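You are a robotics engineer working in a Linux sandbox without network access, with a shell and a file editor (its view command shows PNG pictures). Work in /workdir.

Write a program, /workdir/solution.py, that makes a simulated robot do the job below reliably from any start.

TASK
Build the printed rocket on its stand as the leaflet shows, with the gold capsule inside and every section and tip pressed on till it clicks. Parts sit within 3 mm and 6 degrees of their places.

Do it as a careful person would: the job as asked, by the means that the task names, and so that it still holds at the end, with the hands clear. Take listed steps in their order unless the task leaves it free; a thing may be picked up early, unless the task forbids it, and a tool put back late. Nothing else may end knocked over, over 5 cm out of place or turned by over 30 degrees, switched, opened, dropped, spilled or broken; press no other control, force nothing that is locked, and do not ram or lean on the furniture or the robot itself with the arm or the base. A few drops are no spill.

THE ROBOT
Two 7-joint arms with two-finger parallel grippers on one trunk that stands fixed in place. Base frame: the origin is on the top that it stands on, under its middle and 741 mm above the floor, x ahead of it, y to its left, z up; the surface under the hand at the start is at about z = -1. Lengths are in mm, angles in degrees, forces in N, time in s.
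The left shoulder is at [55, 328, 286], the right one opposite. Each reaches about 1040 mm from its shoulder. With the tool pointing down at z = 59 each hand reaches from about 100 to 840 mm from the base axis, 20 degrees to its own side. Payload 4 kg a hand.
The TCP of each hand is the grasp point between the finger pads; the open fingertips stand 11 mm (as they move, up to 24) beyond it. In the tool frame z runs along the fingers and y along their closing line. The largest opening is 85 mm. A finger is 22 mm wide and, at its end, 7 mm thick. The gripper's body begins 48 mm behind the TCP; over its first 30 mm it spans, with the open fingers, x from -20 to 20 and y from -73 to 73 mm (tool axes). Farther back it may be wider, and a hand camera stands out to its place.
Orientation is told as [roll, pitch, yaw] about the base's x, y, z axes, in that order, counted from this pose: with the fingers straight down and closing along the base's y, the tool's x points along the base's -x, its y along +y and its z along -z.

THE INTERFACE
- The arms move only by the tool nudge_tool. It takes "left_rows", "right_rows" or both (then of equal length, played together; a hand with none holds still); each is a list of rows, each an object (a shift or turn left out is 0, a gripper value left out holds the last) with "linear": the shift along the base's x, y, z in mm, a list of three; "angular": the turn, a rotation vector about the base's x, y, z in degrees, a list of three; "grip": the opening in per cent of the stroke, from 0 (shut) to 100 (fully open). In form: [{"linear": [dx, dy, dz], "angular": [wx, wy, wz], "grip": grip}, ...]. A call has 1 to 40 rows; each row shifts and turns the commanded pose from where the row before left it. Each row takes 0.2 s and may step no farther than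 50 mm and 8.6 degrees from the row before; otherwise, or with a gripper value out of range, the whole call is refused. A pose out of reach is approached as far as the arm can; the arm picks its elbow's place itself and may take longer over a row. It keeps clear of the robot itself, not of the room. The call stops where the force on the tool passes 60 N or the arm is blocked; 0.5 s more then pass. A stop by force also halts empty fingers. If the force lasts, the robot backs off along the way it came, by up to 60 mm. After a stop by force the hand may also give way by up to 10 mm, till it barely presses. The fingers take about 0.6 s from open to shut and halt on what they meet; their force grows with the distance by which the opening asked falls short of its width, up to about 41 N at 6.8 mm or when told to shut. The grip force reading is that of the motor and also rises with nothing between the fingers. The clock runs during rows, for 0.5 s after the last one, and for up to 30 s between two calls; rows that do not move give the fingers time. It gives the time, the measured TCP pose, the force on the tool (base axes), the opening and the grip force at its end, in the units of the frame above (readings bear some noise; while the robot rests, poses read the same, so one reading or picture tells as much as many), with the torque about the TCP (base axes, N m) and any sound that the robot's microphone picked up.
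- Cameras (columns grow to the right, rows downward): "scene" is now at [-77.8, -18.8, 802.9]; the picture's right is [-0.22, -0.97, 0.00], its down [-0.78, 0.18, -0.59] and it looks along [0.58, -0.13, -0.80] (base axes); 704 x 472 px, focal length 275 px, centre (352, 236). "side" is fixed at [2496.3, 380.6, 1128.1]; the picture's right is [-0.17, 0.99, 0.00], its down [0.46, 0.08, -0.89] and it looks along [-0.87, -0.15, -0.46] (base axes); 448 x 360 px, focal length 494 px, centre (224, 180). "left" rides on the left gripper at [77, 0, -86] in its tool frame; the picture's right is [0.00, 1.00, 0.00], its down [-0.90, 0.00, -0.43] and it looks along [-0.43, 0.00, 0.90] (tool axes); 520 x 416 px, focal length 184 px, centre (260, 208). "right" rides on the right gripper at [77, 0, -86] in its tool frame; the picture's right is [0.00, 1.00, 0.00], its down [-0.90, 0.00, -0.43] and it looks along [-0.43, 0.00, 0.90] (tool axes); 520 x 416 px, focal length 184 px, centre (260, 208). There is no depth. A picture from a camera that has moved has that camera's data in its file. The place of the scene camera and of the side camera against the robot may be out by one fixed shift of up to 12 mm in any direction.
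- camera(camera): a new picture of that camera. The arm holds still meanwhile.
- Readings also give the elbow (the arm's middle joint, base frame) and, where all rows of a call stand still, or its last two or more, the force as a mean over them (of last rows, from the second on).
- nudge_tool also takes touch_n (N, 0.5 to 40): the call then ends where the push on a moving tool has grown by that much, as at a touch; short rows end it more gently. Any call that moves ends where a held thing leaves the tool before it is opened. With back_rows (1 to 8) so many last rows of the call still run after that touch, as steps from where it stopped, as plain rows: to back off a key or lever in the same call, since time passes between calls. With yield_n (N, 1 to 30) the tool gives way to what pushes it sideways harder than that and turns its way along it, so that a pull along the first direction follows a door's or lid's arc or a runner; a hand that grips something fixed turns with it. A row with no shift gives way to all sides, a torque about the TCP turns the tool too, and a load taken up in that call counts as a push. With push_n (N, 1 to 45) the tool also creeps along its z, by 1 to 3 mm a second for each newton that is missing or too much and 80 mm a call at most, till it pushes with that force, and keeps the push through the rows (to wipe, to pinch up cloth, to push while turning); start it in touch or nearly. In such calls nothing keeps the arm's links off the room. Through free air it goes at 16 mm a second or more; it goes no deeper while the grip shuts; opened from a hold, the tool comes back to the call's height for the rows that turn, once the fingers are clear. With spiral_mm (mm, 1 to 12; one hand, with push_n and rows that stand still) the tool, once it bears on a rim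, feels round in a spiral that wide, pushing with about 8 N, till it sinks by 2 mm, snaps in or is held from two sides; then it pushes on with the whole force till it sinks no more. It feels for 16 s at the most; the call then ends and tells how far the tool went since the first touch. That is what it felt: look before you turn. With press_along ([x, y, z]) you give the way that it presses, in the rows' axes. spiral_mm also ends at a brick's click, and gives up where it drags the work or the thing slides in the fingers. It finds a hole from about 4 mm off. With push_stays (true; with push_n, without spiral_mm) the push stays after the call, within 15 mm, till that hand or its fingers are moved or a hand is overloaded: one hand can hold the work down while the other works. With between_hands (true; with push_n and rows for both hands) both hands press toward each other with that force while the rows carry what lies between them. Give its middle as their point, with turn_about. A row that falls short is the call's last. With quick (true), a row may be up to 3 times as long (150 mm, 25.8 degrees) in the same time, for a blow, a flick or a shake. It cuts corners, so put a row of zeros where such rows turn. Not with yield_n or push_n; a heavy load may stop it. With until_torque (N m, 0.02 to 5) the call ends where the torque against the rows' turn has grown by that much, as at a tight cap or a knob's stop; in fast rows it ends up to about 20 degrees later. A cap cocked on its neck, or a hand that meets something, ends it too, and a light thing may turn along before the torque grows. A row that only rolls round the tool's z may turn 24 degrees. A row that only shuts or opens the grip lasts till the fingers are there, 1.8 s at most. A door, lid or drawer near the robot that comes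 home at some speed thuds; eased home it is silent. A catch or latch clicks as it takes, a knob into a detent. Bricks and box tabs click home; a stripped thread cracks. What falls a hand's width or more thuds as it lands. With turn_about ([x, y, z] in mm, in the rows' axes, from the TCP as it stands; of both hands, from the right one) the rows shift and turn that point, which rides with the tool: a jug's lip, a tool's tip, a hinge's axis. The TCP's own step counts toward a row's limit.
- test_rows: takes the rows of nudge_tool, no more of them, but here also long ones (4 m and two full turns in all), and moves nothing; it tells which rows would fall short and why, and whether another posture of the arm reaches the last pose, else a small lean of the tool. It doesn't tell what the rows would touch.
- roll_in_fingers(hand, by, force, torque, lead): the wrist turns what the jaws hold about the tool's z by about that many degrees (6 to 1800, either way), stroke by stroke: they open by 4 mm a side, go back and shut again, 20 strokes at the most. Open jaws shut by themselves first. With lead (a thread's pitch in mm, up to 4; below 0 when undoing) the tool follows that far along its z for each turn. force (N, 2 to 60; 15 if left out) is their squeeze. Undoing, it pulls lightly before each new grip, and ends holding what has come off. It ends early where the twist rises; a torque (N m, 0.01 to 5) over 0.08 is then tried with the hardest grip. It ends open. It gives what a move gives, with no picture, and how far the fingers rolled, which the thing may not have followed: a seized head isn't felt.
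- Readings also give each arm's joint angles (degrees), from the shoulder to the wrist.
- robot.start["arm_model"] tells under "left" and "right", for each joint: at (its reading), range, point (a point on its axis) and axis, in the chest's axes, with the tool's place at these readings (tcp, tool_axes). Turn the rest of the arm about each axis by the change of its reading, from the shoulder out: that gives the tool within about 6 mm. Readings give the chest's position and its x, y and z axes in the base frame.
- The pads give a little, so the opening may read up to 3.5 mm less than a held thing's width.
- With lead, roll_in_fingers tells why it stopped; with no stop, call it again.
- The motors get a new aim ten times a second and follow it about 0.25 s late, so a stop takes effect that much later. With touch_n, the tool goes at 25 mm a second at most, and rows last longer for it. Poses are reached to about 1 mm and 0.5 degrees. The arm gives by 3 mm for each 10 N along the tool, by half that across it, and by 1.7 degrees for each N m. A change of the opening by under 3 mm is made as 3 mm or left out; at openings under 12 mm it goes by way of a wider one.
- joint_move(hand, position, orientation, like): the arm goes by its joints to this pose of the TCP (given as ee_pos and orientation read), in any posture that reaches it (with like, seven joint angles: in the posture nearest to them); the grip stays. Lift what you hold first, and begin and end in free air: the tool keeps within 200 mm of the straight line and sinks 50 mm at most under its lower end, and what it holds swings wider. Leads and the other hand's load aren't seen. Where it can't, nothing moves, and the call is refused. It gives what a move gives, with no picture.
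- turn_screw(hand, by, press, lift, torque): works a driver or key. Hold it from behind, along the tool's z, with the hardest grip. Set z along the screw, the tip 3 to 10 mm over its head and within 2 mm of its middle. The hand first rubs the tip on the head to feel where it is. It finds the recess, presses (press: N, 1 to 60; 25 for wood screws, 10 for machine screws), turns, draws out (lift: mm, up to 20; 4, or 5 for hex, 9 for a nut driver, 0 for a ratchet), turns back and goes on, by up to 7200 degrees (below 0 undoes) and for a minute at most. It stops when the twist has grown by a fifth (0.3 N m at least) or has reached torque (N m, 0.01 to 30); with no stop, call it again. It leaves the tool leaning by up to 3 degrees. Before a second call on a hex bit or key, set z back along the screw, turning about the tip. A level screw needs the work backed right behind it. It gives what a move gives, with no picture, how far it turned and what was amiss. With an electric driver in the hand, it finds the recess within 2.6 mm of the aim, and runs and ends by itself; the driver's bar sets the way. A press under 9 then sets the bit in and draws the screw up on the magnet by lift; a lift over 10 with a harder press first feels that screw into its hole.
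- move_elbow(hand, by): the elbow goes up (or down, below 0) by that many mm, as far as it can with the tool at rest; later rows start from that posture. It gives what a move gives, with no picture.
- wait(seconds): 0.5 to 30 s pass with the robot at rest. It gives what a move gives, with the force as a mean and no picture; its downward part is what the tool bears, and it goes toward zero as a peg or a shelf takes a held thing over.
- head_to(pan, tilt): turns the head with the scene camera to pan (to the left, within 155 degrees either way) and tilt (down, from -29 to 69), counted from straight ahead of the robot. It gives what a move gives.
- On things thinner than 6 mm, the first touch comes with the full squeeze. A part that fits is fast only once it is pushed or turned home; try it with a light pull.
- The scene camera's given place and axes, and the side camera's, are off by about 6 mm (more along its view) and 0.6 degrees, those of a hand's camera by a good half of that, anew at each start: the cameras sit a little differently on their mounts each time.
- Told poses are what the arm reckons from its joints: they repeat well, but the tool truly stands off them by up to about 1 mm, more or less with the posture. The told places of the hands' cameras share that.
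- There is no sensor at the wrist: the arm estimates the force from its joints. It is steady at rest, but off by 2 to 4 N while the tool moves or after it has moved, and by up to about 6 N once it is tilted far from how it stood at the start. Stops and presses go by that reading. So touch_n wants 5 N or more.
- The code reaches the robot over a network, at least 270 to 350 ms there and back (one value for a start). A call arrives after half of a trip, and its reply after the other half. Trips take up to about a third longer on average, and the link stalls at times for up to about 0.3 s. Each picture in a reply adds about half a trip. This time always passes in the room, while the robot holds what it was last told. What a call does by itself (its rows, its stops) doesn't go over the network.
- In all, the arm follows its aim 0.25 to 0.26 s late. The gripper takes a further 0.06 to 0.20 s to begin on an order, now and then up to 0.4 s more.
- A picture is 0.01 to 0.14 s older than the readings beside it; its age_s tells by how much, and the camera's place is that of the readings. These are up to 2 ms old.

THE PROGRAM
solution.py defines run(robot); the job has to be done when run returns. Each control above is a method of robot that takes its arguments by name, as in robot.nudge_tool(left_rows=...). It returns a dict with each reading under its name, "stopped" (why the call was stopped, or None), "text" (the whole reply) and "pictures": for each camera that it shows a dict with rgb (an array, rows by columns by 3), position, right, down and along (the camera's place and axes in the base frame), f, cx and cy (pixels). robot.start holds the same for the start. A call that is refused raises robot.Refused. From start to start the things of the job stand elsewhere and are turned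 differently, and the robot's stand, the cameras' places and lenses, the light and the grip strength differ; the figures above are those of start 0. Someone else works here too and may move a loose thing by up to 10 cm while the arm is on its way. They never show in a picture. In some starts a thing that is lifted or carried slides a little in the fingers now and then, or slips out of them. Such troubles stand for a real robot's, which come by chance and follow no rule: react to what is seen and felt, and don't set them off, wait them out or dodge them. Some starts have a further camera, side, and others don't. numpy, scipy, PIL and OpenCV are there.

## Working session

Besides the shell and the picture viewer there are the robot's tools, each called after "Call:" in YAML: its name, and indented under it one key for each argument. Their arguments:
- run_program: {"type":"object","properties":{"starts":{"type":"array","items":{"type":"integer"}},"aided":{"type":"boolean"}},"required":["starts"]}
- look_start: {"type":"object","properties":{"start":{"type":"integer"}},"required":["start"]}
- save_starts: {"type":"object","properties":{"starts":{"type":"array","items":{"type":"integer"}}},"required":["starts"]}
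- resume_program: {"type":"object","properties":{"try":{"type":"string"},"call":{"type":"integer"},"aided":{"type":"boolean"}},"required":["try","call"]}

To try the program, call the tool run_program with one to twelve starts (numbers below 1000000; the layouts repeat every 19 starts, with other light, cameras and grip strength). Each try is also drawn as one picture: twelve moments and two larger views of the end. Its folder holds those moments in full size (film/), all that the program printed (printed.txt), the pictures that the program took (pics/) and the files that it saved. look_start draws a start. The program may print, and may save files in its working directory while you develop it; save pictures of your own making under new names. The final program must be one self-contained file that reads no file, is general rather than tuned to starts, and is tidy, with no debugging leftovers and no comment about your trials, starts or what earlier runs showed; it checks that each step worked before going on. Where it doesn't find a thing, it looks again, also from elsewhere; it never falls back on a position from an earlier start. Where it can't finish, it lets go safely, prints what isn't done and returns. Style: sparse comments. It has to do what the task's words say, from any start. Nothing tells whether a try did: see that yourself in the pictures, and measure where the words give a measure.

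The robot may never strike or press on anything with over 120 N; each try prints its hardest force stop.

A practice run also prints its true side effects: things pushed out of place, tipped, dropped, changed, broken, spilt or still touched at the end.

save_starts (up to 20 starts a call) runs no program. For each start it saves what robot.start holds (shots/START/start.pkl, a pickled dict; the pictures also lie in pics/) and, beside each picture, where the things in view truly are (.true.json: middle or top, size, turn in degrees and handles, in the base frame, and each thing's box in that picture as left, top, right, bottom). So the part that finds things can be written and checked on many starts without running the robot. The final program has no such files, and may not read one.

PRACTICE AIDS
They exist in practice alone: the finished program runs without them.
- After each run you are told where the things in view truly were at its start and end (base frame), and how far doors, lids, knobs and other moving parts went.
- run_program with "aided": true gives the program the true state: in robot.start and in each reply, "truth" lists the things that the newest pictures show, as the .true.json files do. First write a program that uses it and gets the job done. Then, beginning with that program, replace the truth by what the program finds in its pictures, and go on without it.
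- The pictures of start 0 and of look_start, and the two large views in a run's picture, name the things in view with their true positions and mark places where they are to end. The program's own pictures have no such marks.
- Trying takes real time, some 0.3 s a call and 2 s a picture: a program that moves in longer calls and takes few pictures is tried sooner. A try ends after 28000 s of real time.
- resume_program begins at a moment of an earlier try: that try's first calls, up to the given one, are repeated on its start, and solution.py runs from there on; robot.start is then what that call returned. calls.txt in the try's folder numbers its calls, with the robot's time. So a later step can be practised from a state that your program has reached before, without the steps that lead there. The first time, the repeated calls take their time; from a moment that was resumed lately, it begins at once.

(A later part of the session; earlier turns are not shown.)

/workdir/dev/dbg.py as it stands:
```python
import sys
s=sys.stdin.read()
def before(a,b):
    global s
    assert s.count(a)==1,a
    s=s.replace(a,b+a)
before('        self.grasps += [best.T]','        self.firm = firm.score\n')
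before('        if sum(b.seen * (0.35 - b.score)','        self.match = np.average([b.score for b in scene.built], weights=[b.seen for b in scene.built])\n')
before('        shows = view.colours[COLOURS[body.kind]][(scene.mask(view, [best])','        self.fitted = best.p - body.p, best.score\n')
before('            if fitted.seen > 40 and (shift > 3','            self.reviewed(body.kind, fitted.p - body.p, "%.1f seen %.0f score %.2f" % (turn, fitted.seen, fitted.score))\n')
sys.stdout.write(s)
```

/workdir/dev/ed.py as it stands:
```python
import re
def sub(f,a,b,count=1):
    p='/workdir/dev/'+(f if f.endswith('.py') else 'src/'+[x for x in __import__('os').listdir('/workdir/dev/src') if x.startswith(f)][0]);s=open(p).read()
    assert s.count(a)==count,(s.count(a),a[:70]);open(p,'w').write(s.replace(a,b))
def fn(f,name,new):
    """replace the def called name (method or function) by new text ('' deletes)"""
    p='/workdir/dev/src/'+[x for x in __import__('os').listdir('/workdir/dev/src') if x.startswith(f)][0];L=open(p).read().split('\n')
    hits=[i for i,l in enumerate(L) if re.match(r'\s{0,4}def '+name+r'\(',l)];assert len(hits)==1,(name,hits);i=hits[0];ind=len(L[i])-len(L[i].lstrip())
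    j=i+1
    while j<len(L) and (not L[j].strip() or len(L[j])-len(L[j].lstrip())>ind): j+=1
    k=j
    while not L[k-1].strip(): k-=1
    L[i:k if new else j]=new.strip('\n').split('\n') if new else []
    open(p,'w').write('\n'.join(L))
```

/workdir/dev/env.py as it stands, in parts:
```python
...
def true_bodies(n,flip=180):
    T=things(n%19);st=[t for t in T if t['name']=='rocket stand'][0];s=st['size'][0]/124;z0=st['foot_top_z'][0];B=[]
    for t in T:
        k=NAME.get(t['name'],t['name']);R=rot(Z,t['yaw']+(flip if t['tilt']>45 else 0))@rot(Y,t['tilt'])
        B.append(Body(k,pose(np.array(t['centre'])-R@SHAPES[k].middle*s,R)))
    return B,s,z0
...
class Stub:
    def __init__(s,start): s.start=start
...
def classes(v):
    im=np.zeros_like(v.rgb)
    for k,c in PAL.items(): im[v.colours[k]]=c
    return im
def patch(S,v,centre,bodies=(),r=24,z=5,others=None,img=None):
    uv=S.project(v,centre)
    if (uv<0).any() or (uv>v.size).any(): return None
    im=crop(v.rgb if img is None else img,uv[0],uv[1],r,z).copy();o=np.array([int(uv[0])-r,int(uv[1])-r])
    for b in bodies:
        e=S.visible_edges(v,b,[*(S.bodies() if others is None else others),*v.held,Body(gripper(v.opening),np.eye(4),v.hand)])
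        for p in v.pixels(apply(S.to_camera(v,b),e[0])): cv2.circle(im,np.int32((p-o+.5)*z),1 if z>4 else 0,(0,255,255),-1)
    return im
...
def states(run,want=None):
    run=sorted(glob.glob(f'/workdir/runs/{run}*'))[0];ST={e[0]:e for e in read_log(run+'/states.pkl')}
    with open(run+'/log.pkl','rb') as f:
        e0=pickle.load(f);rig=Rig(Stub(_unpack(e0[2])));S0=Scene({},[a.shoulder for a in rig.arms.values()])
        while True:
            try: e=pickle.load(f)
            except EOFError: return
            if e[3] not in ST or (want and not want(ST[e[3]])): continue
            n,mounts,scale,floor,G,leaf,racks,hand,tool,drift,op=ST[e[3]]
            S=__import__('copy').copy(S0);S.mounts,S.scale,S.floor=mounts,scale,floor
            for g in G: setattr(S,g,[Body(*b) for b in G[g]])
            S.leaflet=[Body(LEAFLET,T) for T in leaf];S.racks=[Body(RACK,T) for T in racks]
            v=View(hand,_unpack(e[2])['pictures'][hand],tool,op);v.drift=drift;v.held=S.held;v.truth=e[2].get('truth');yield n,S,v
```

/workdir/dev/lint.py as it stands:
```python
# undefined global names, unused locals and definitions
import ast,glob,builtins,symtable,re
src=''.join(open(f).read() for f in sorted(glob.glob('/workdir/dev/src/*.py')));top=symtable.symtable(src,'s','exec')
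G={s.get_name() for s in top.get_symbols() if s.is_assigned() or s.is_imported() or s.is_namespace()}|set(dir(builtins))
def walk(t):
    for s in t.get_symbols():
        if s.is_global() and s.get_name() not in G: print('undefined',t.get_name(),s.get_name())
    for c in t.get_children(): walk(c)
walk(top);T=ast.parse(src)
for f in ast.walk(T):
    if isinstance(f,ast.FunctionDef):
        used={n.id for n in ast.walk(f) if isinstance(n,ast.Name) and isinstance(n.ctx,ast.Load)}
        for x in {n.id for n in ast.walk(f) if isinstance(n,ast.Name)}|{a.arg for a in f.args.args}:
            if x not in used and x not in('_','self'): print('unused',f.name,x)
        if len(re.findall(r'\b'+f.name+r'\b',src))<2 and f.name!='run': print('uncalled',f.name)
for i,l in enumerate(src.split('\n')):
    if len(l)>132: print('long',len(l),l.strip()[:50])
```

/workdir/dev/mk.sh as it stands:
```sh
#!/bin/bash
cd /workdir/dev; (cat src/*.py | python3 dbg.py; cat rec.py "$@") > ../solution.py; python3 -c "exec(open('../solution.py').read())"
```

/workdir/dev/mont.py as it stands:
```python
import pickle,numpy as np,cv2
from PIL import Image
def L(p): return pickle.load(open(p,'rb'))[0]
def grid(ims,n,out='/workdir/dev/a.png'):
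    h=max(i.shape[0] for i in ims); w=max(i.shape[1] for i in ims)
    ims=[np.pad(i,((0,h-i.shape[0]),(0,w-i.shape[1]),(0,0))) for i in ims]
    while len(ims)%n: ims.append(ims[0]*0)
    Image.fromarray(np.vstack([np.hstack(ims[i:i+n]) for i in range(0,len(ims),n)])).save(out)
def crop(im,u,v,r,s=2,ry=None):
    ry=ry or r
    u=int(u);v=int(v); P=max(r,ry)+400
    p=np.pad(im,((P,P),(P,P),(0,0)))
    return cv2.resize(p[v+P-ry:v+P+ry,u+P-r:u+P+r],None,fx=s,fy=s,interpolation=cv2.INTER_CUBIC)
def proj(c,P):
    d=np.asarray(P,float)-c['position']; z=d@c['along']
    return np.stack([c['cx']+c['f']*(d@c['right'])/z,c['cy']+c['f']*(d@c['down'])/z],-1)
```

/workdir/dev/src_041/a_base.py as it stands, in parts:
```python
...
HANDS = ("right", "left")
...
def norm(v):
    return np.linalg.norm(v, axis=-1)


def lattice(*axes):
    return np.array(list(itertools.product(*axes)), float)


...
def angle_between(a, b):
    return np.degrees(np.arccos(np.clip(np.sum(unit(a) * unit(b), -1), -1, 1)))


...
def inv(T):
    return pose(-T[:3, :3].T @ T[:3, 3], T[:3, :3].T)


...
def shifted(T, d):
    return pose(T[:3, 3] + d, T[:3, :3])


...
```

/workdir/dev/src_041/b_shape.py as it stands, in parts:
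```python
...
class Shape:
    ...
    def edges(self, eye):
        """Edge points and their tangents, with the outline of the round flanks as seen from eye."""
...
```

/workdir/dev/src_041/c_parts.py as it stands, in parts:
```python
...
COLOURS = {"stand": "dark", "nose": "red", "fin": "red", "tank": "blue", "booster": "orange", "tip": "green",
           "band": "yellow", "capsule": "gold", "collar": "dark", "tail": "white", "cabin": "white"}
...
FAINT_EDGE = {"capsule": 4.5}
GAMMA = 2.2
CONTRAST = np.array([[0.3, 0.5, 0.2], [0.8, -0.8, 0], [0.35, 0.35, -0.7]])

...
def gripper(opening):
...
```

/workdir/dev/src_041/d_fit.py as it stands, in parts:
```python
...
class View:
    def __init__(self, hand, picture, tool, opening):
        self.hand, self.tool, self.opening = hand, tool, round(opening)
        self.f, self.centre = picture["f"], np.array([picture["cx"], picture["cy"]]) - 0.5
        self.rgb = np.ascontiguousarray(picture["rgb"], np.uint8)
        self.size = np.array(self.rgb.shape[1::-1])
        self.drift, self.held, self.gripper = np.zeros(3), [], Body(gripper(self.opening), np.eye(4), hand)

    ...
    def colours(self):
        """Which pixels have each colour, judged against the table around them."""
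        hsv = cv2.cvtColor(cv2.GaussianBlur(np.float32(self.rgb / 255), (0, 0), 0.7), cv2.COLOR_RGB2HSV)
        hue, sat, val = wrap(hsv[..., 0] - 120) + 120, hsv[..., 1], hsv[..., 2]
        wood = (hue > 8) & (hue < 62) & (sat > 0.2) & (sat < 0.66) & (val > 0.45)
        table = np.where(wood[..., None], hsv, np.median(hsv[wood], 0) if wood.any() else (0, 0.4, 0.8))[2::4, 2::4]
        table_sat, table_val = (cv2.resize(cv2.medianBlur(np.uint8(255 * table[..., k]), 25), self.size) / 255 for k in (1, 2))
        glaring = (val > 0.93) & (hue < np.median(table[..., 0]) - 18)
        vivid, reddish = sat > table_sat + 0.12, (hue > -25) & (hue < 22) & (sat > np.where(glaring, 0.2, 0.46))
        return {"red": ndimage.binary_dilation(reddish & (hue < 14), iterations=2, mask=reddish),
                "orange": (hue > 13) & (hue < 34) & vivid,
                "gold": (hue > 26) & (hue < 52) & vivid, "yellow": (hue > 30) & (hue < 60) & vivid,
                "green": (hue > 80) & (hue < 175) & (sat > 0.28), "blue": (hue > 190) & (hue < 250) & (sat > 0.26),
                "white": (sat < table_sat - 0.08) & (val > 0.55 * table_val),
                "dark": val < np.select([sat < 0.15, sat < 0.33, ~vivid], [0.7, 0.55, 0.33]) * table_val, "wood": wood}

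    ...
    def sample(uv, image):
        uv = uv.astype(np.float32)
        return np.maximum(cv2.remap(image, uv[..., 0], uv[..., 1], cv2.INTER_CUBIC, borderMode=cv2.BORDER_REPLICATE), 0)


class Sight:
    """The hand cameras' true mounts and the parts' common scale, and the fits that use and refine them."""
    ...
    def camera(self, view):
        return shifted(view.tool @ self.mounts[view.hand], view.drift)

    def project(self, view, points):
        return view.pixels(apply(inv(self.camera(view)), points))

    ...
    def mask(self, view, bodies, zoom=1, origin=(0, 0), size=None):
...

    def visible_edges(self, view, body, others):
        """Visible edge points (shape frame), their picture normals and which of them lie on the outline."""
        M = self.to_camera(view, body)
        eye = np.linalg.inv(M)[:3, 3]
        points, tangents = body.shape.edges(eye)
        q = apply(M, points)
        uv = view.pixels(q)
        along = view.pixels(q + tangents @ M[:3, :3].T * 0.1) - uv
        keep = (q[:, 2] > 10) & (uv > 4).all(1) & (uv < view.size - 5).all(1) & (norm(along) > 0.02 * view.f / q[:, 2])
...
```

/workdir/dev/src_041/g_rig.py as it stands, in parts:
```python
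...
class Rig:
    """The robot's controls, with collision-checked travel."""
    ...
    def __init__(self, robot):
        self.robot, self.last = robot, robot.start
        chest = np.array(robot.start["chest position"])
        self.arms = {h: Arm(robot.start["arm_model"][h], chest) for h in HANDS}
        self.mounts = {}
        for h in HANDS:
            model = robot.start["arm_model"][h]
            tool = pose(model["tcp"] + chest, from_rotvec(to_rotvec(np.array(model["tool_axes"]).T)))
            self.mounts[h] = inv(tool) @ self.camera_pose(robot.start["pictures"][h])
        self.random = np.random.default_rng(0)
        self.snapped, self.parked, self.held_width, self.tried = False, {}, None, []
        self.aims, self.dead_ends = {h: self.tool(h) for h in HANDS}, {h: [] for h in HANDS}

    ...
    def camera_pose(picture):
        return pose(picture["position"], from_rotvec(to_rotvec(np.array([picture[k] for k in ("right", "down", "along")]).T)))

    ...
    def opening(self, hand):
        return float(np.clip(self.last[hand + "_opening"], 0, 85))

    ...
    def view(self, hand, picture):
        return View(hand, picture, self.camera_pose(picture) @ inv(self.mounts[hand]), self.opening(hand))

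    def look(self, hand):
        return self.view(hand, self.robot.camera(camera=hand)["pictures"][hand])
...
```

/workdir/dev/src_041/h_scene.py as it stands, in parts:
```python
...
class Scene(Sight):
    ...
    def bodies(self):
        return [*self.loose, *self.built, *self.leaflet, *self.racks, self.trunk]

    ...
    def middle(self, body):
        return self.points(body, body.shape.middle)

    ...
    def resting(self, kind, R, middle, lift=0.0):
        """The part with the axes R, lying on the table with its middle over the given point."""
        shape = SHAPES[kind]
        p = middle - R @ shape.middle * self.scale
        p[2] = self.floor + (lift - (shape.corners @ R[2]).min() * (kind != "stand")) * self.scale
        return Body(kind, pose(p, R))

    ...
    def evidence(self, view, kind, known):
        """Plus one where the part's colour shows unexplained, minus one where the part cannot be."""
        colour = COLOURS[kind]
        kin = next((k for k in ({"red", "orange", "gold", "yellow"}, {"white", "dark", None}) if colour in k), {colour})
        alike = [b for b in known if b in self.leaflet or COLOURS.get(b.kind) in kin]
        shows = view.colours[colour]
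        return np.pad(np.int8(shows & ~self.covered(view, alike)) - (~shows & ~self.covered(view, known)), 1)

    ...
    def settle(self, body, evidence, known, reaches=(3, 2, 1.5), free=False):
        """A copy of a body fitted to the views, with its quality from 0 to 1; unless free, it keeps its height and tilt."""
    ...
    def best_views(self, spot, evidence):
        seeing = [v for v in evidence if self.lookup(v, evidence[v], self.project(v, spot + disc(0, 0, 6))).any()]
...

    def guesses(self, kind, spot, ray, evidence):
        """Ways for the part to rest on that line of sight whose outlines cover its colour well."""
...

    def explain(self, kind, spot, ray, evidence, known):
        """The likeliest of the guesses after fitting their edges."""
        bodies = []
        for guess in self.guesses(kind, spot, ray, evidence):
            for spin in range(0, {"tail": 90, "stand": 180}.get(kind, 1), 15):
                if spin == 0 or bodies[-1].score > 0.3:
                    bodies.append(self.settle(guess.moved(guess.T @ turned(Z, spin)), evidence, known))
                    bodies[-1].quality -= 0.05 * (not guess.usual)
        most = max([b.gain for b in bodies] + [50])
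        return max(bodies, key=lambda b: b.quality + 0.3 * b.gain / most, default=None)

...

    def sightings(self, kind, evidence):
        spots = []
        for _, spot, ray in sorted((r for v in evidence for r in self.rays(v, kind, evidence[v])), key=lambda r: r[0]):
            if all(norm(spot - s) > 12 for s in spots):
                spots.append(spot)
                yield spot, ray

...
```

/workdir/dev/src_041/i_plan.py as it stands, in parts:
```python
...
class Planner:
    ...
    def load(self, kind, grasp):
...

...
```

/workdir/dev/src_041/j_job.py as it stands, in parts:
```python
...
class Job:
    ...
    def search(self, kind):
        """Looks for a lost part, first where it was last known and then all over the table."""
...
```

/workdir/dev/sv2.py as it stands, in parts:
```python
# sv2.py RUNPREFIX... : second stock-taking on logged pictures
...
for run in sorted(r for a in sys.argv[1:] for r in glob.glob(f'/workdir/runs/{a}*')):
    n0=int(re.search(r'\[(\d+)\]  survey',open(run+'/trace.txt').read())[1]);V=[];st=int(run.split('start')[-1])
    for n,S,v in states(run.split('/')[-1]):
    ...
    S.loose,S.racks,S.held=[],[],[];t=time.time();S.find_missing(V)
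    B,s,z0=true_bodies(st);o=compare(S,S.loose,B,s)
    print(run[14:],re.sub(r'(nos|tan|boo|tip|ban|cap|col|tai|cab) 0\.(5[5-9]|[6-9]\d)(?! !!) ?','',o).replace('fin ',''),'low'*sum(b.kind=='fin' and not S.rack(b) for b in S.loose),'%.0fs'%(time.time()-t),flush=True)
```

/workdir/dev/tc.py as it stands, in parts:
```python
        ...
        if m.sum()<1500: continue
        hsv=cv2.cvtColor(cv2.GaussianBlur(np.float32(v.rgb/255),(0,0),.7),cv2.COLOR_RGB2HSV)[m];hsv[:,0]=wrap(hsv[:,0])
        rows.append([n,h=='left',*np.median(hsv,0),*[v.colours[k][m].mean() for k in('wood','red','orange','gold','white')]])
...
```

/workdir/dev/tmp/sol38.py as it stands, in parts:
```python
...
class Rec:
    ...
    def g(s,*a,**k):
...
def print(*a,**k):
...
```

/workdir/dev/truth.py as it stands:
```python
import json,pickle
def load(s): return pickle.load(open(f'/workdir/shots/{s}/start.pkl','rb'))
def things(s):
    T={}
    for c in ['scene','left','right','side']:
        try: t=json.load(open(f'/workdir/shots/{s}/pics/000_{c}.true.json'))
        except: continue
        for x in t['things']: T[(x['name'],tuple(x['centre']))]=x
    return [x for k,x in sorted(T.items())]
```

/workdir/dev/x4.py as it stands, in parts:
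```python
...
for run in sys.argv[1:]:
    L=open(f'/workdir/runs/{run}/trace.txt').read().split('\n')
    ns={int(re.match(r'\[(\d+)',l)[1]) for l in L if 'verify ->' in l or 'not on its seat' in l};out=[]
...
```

```bash
cd /workdir/dev && cat > e.py <<'EOF'
from ed import *
sub('c','''GAMMA = 2.2
''','''GRIPPER_TINT = np.array([1.13, 1, 0.82])
GAMMA = 2.2
''')
sub('d','''    def __init__(self, hand, picture, tool, opening):
        self.hand, self.tool, self.opening = hand, tool, round(opening)
''','''    def __init__(self, hand, picture, tool, opening, gains=1.0):
        self.hand, self.tool, self.opening, self.gains = hand, tool, round(opening), gains
''')
sub('d','''        hsv = cv2.cvtColor(cv2.GaussianBlur(np.float32(self.rgb / 255), (0, 0), 0.7), cv2.COLOR_RGB2HSV)
''','''        smooth = cv2.GaussianBlur(np.float32(self.rgb / 255), (0, 0), 0.7)
        hsv = cv2.cvtColor(np.float32(np.minimum(smooth * self.gains, 1)), cv2.COLOR_RGB2HSV)
''')
sub('d','''(hue > 8) & (hue < 62) & (sat > 0.2)''','''(hue > 8) & (hue < 70) & (sat > 0.2)''')
sub('d','''glaring = (val > 0.93) &''','''glaring = (smooth[..., 0] > 0.93) &''')
sub('d','''    def visible_edges(self''','''    def white_balance(self, view):
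        """Gains that take out the camera's colour cast, judged by how it shows the gripper."""
        pixels = view.rgb[ndimage.binary_erosion(self.mask(view, [view.gripper]), iterations=4)]
        cast = np.log((pixels + 0.5) / GRIPPER_TINT).mean(0)
        return np.exp(0.72 * (cast.mean() - cast))

    def visible_edges(self''')
sub('g','''        self.mounts = {}
        for h in HANDS:
            model = robot.start["arm_model"][h]
''','''        self.mounts, self.gains = {}, dict.fromkeys(HANDS, 1.0)
        for h in HANDS:
            model, picture = robot.start["arm_model"][h], robot.start["pictures"][h]
''')
sub('g','''self.camera_pose(robot.start["pictures"][h])
''','''self.camera_pose(picture)
            self.gains[h] = Sight(self.mounts).white_balance(self.view(h, picture))
''')
sub('g','''inv(self.mounts[hand]), self.opening(hand))''','''inv(self.mounts[hand]), self.opening(hand), self.gains[hand])''')
sub('env.py',"[hand],tool,op);v.drift","[hand],tool,op,rig.gains[hand]);v.drift")
sub('ov.py',"[hand],tool,op);v.drift","[hand],tool,op,rig.gains[hand]);v.drift")
sub('tc.py',"np.float32(v.rgb/255)","np.float32(np.minimum(v.rgb/255*v.gains,1))")
EOF
python3 e.py; python3 lint.py; python3 tc.py; cat > cl.py <<'EOF'
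exec(open('env.py').read())
import sys
A=[];B=[]
for a in sys.argv[1:]:
    st=pickle.load(open(f'/workdir/shots/{a[:-1]}/start.pkl','rb'));rig=Rig(Stub(st));h=HANDS[a[-1]=='L'];v=rig.view(h,st['pictures'][h])
    A.append(cv2.resize(np.uint8(np.minimum(v.rgb*v.gains,255)),(312,250),interpolation=cv2.INTER_AREA));B.append(cv2.resize(classes(v),(312,250),interpolation=cv2.INTER_AREA))
grid(A+B,len(A))
EOF
python3 cl.py 1003L 30L 1009L 1009R
```

```text
hue 13L:19.21 1000L:19.27 1014L:19.30 1000R:19.34 24L:19.96 | 1015L:47.96 19R:48.42 1003L:48.75 37R:52.87 1009L:53.65
sat 1009L:0.17 1008L:0.25 1014L:0.26 26L:0.27 1000L:0.28 | 38R:0.51 11R:0.52 38L:0.53 25R:0.54 33R:0.55
val 37L:0.58 25L:0.61 25R:0.62 38R:0.62 37R:0.63 | 1001L:0.97 10L:0.98 28L:0.98 1012L:1.00 1009L:1.00
wood 1009L:0.37 36L:0.91 1003L:0.93 1014L:0.93 7R:0.93 | 
red  | 5R:0.01 37R:0.01 18R:0.01 0R:0.01 24L:0.01
orange  | 32L:0.00 37R:0.00 1012R:0.00 1001L:0.01 1005L:0.01
gold  | 1003L:0.01 1016R:0.01 1005L:0.01 5R:0.01 1016L:0.02
white  | 35L:0.05 10L:0.07 2L:0.07 36L:0.08 1009L:0.67
```

View /workdir/dev/a.png

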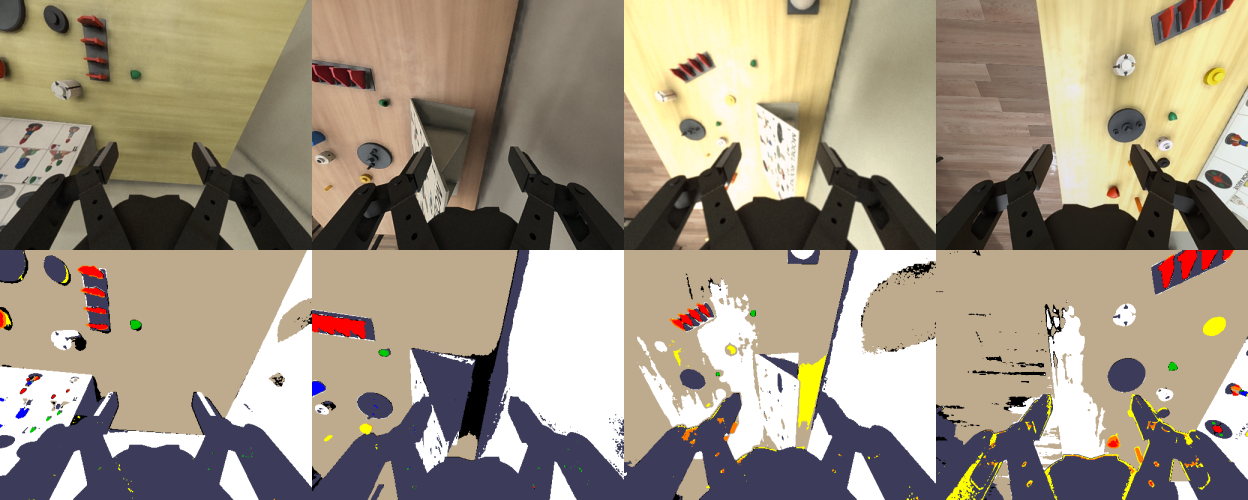

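```bash
cd /workdir/dev && sed -i "s/o=compare(S,S.loose,B,s)/o=compare(S,S.loose,[b for b in B if b.kind!='stand'],s)/" sv2.py && export OMP_NUM_THREADS=1; (timeout 560 python3 sv2.py 040 039 038 041_start4[1-4] > o1.txt 2>&1 & timeout 560 python3 sv2.py 034 035 033 041_start4[5-8] > o2.txt 2>&1; wait; cat o1.txt o2.txt | grep -vE "start[0-9]+ (0\.(5[5-9]|[6-9][0-9]) ){4} +[0-9]+s")
```

```text
038_start26 0.62 0.68 0.56 0.47   14s
039_start31 0.72 0.72 0.70 0.69 ban 0.52   14s
040_start19 0.66 0.60 0.58 0.60 tai 0.59 !!1mm/14   12s
034_start16 0.52 0.52 0.49 !!4mm/0 0.48 tip 0.48 ban 0.52 tai 0.52   21s
035_start24 0.79 0.79 0.75 0.84 tai 0.43 !!424mm/21 MISSING cabin tail  13s
035_start42 0.66 0.71 0.64 0.74 ban 0.53 cap 0.53 MISSING cabin tail  25s
041_start46 0.64 0.58 0.59 0.54   10s
```

```bash
cd /workdir/dev && cat > q.py <<'EOF'
exec(open('env.py').read())
import sys,re
ims=[]
for a in sys.argv[1:]:
    run,kind=a.split(':');n0=int(re.search(r'\[(\d+)\]  survey',open(f'/workdir/runs/{run}/trace.txt').read())[1]);V=[];st=int(run.split('start')[-1])
    for n,S,v in states(run):
        if n>n0: break
        V.append(v)
    B,s,z0=true_bodies(st);t=[b for b in B if b.kind==kind][0];S.loose=[b for b in S.loose if COLOURS[b.kind]!=COLOURS[kind]];S.held=[]
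    known=S.bodies();ev={v:S.evidence(v,kind,known) for v in V};b=S.settle(t,ev,known)
    d=[norm((sp-t.p)[:2]) for sp,_ in S.sightings(kind,ev)]
    print(a,'score %.2f q %.2f'%(b.score,b.quality),'sightings',len(d),np.sort(d)[:3],V[0].gains*100)
    vs=sorted(V,key=lambda v:norm(S.camera(v)[:3,3]-t.p));row=[]
    for v in vs:
        p=patch(S,v,S.middle(t),[],25,3)
        if p is not None: row+=[p,patch(S,v,S.middle(t),[t],25,3,img=classes(v))]
    ims+=(row+[row[0]*0]*8)[:8]
grid(ims,8)
EOF
python3 q.py 035_start24:tail 035_start24:cabin 035_start42:tail 035_start42:cabin 041_start41:tail; cp q.py miss.py
```

```text
035_start24:tail score 0.78 q 0.63 sightings 19 [ 5.4 14.8 39.2] [ 93.8 102.8 103.7]
035_start24:cabin score 0.74 q 0.74 sightings 24 [ 5.   7.5 22.5] [ 93.8 102.8 103.7]
035_start42:tail score 0.62 q 0.61 sightings 56 [ 6.3 17.2 47.7] [100.7  99.7  99.6]
035_start42:cabin score 0.46 q 0.46 sightings 72 [  1.7 125.3 141.8] [100.7  99.7  99.6]
041_start41:tail score 0.67 q 0.67 sightings 26 [  4.7  52.  141.7] [ 94.2 100.8 105.3]
```

View /workdir/dev/a.png

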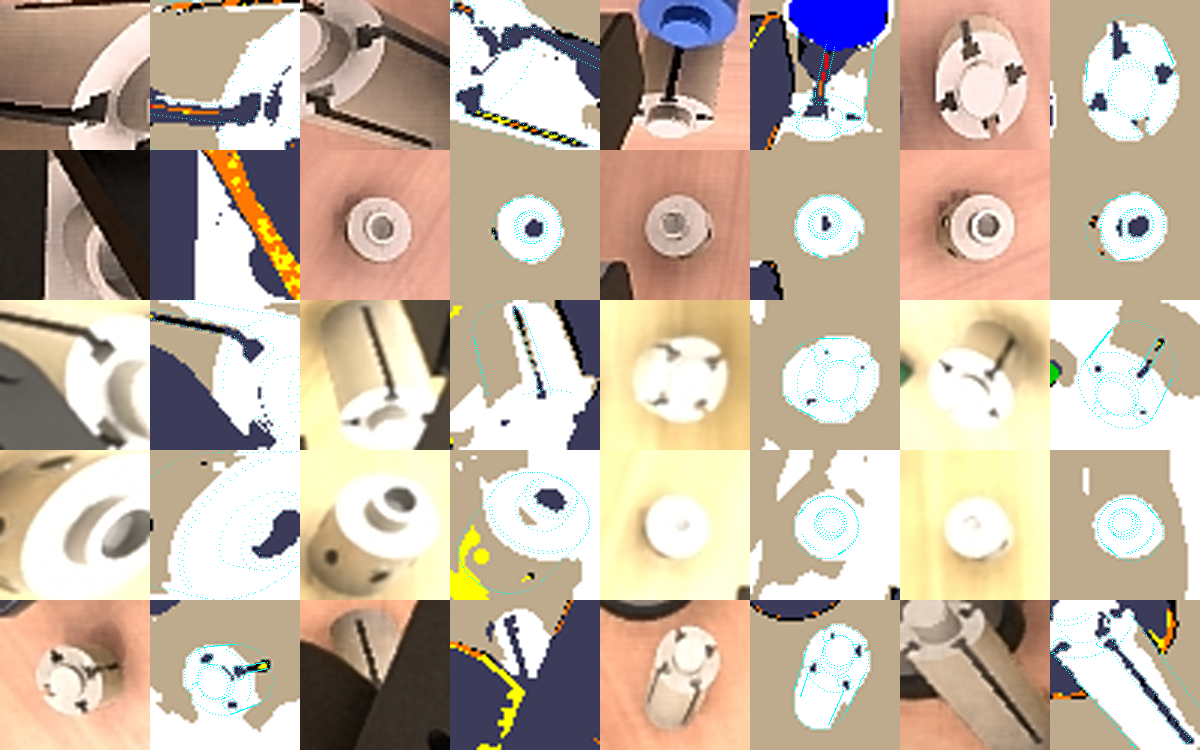

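```bash
cd /workdir/dev && python3 - <<'EOF'
s=open('miss.py').read()
s=s.replace("    vs=sorted(V","""    for sp,ray in S.sightings(kind,ev):
        if norm((sp-t.p)[:2])<20:
            e=S.explain(kind,sp,ray,ev,known)
            print('   ',[('%.0f'%angle_between(g.axis,Z),(S.middle(g)-S.middle(t))[:2].round().tolist(),round(g.gain)) for g in S.guesses(kind,sp,ray,ev)][:2],e and (e.p-t.p,round(e.quality,2)))
    vs=sorted(V""").replace("grid(ims,8)","")
open('q.py','w').write(s)
EOF
python3 q.py 035_start24:tail 035_start24:cabin 035_start42:tail 035_start42:cabin 041_start41:tail
```

```text
035_start24:tail score 0.78 q 0.63 sightings 19 [ 5.4 14.8 39.2] [ 93.8 102.8 103.7]
    [('0', [-4.0, -5.0], 4322), ('90', [-15.0, -6.0], 3567)] (array([-0.7, -0.1, 62.2]), np.float64(0.28))
    [('0', [-5.0, -4.0], 3981), ('90', [-6.0, -2.0], 3864)] (array([-0.4,  0.3, 62.1]), np.float64(0.32))
035_start24:cabin score 0.74 q 0.74 sightings 24 [ 5.   7.5 22.5] [ 93.8 102.8 103.7]
    [('0', [-0.0, -1.0], 6597), ('90', [-1.0, -4.0], 6310)] (array([-0.3, -0.5, -0.2]), np.float64(0.74))
    [('0', [3.0, 1.0], 6742), ('90', [-2.0, -3.0], 6412)] (array([-0.3, -0.5, -0.2]), np.float64(0.74))
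035_start42:tail score 0.62 q 0.61 sightings 56 [ 6.3 17.2 47.7] [100.7  99.7  99.6]
    [('0', [15.0, -16.0], 5773), ('90', [24.0, -14.0], 6532)] (array([10.3, -6. , 60.3]), np.float64(0.18))
    [('0', [18.0, -13.0], 5719), ('90', [21.0, -16.0], 6859)] (array([10.4, -4. , 60.3]), np.float64(0.14))
035_start42:cabin score 0.46 q 0.46 sightings 72 [  1.7 125.3 141.8] [100.7  99.7  99.6]
    [('0', [7.0, -19.0], 6100), ('90', [-3.0, -3.0], 6983)] (array([13.5, -6.7, 22.9]), np.float64(0.12))
041_start41:tail score 0.67 q 0.67 sightings 26 [  4.7  52.  141.7] [ 94.2 100.8 105.3]
    [('0', [0.0, 1.0], 3420), ('90', [11.0, -14.0], 3467)] (array([ 0.7,  0.8, -0.6]), np.float64(0.67))
```

```bash
cd /workdir/dev && cat > e.py <<'EOF'
from ed import *
sub('h','''    def explain(self, kind, spot, ray, evidence, known):
        """The likeliest of the guesses after fitting their edges."""
        bodies = []
        for guess in self.guesses(kind, spot, ray, evidence):
''','''    def outlined(self, kind, spot, evidence):
        """The upright part near spot whose edges meet the most contrast, for colours that stand out little from the table."""
        body, shifts = self.resting(kind, np.eye(3), spot), lattice(range(-18, 19, 2), range(-18, 19, 2), [0])
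        total = np.zeros(len(shifts))
        for view in self.best_views(spot, evidence):
            points, normals, _ = self.visible_edges(view, body, [view.gripper])
            if len(points):
                uv = self.project(view, self.points(body, points[::2]) + shifts[:, None])
                across = normals[::2] * max(1, 1.3 * view.f / norm(self.camera(view)[:3, 3] - spot))
                inner, outer = (255 * view.sample(uv + d, view.light) ** (1 / GAMMA) for d in (-across, across))
                total += np.minimum(norm((inner - outer) @ CONTRAST.T), 20).sum(1)
        body.T, body.usual = shifted(body.T, shifts[total.argmax()]), True
        return body

    def explain(self, kind, spot, ray, evidence, known):
        """The likeliest of the guesses after fitting their edges."""
        bodies, guesses = [], self.guesses(kind, spot, ray, evidence)
        if COLOURS[kind] in ("white", "yellow", "gold"):
            guesses.append(self.outlined(kind, spot, evidence))
        for guess in guesses:
''')
EOF
python3 e.py; python3 lint.py; python3 q.py 035_start24:tail 035_start42:tail 035_start42:cabin;  export OMP_NUM_THREADS=1; cat > sv2.sh <<'EOF'
#!/bin/bash
export OMP_NUM_THREADS=1; cd /workdir/dev
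timeout 560 python3 sv2.py ${1:-040 039 038 041_start4[1-4]} > o1.txt 2>&1 & timeout 560 python3 sv2.py ${2:-034 035 033 041_start4[5-8]} > o2.txt 2>&1; wait; cat o1.txt o2.txt | grep -vE "start[0-9]+ (0\.(5[5-9]|[6-9][0-9]) ){4} +[0-9]+s"; cat o1.txt o2.txt | wc -l
EOF
chmod +x sv2.sh; ./sv2.sh
```

```text
035_start24:tail score 0.78 q 0.63 sightings 19 [ 5.4 14.8 39.2] [ 93.8 102.8 103.7]
    [('0', [-4.0, -5.0], 4322), ('90', [-15.0, -6.0], 3567)] (array([-0.4,  0.3,  0.3]), np.float64(0.61))
    [('0', [-5.0, -4.0], 3981), ('90', [-6.0, -2.0], 3864)] (array([-0.4,  0.3,  0.3]), np.float64(0.61))
035_start42:tail score 0.62 q 0.61 sightings 56 [ 6.3 17.2 47.7] [100.7  99.7  99.6]
    [('0', [15.0, -16.0], 5773), ('90', [24.0, -14.0], 6532)] (array([-0. ,  0.9, -0.4]), np.float64(0.53))
    [('0', [18.0, -13.0], 5719), ('90', [21.0, -16.0], 6859)] (array([-0.1,  1. , -0.4]), np.float64(0.6))
035_start42:cabin score 0.46 q 0.46 sightings 72 [  1.7 125.3 141.8] [100.7  99.7  99.6]
    [('0', [7.0, -19.0], 6100), ('90', [-3.0, -3.0], 6983)] (array([-1.2,  0.9, -0.2]), np.float64(0.46))
038_start26 0.62 0.68 0.56 0.47   17s
038_start29 0.79 0.76 0.80 0.75 tai 0.63 !!1mm/11   12s
039_start31 0.72 0.72 0.70 0.69 ban 0.52   17s
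034_start16 0.52 0.52 0.49 !!4mm/0 0.48 tip 0.48 ban 0.52 tai 0.52   26s
035_start42 0.66 0.71 0.64 0.74 ban 0.53 cap 0.54 cab 0.46  25s
041_start46 0.64 0.58 0.59 0.54   10s
41
```

```bash
cd /workdir/dev && ./mk.sh tr.py
```

```text
(no output)
```

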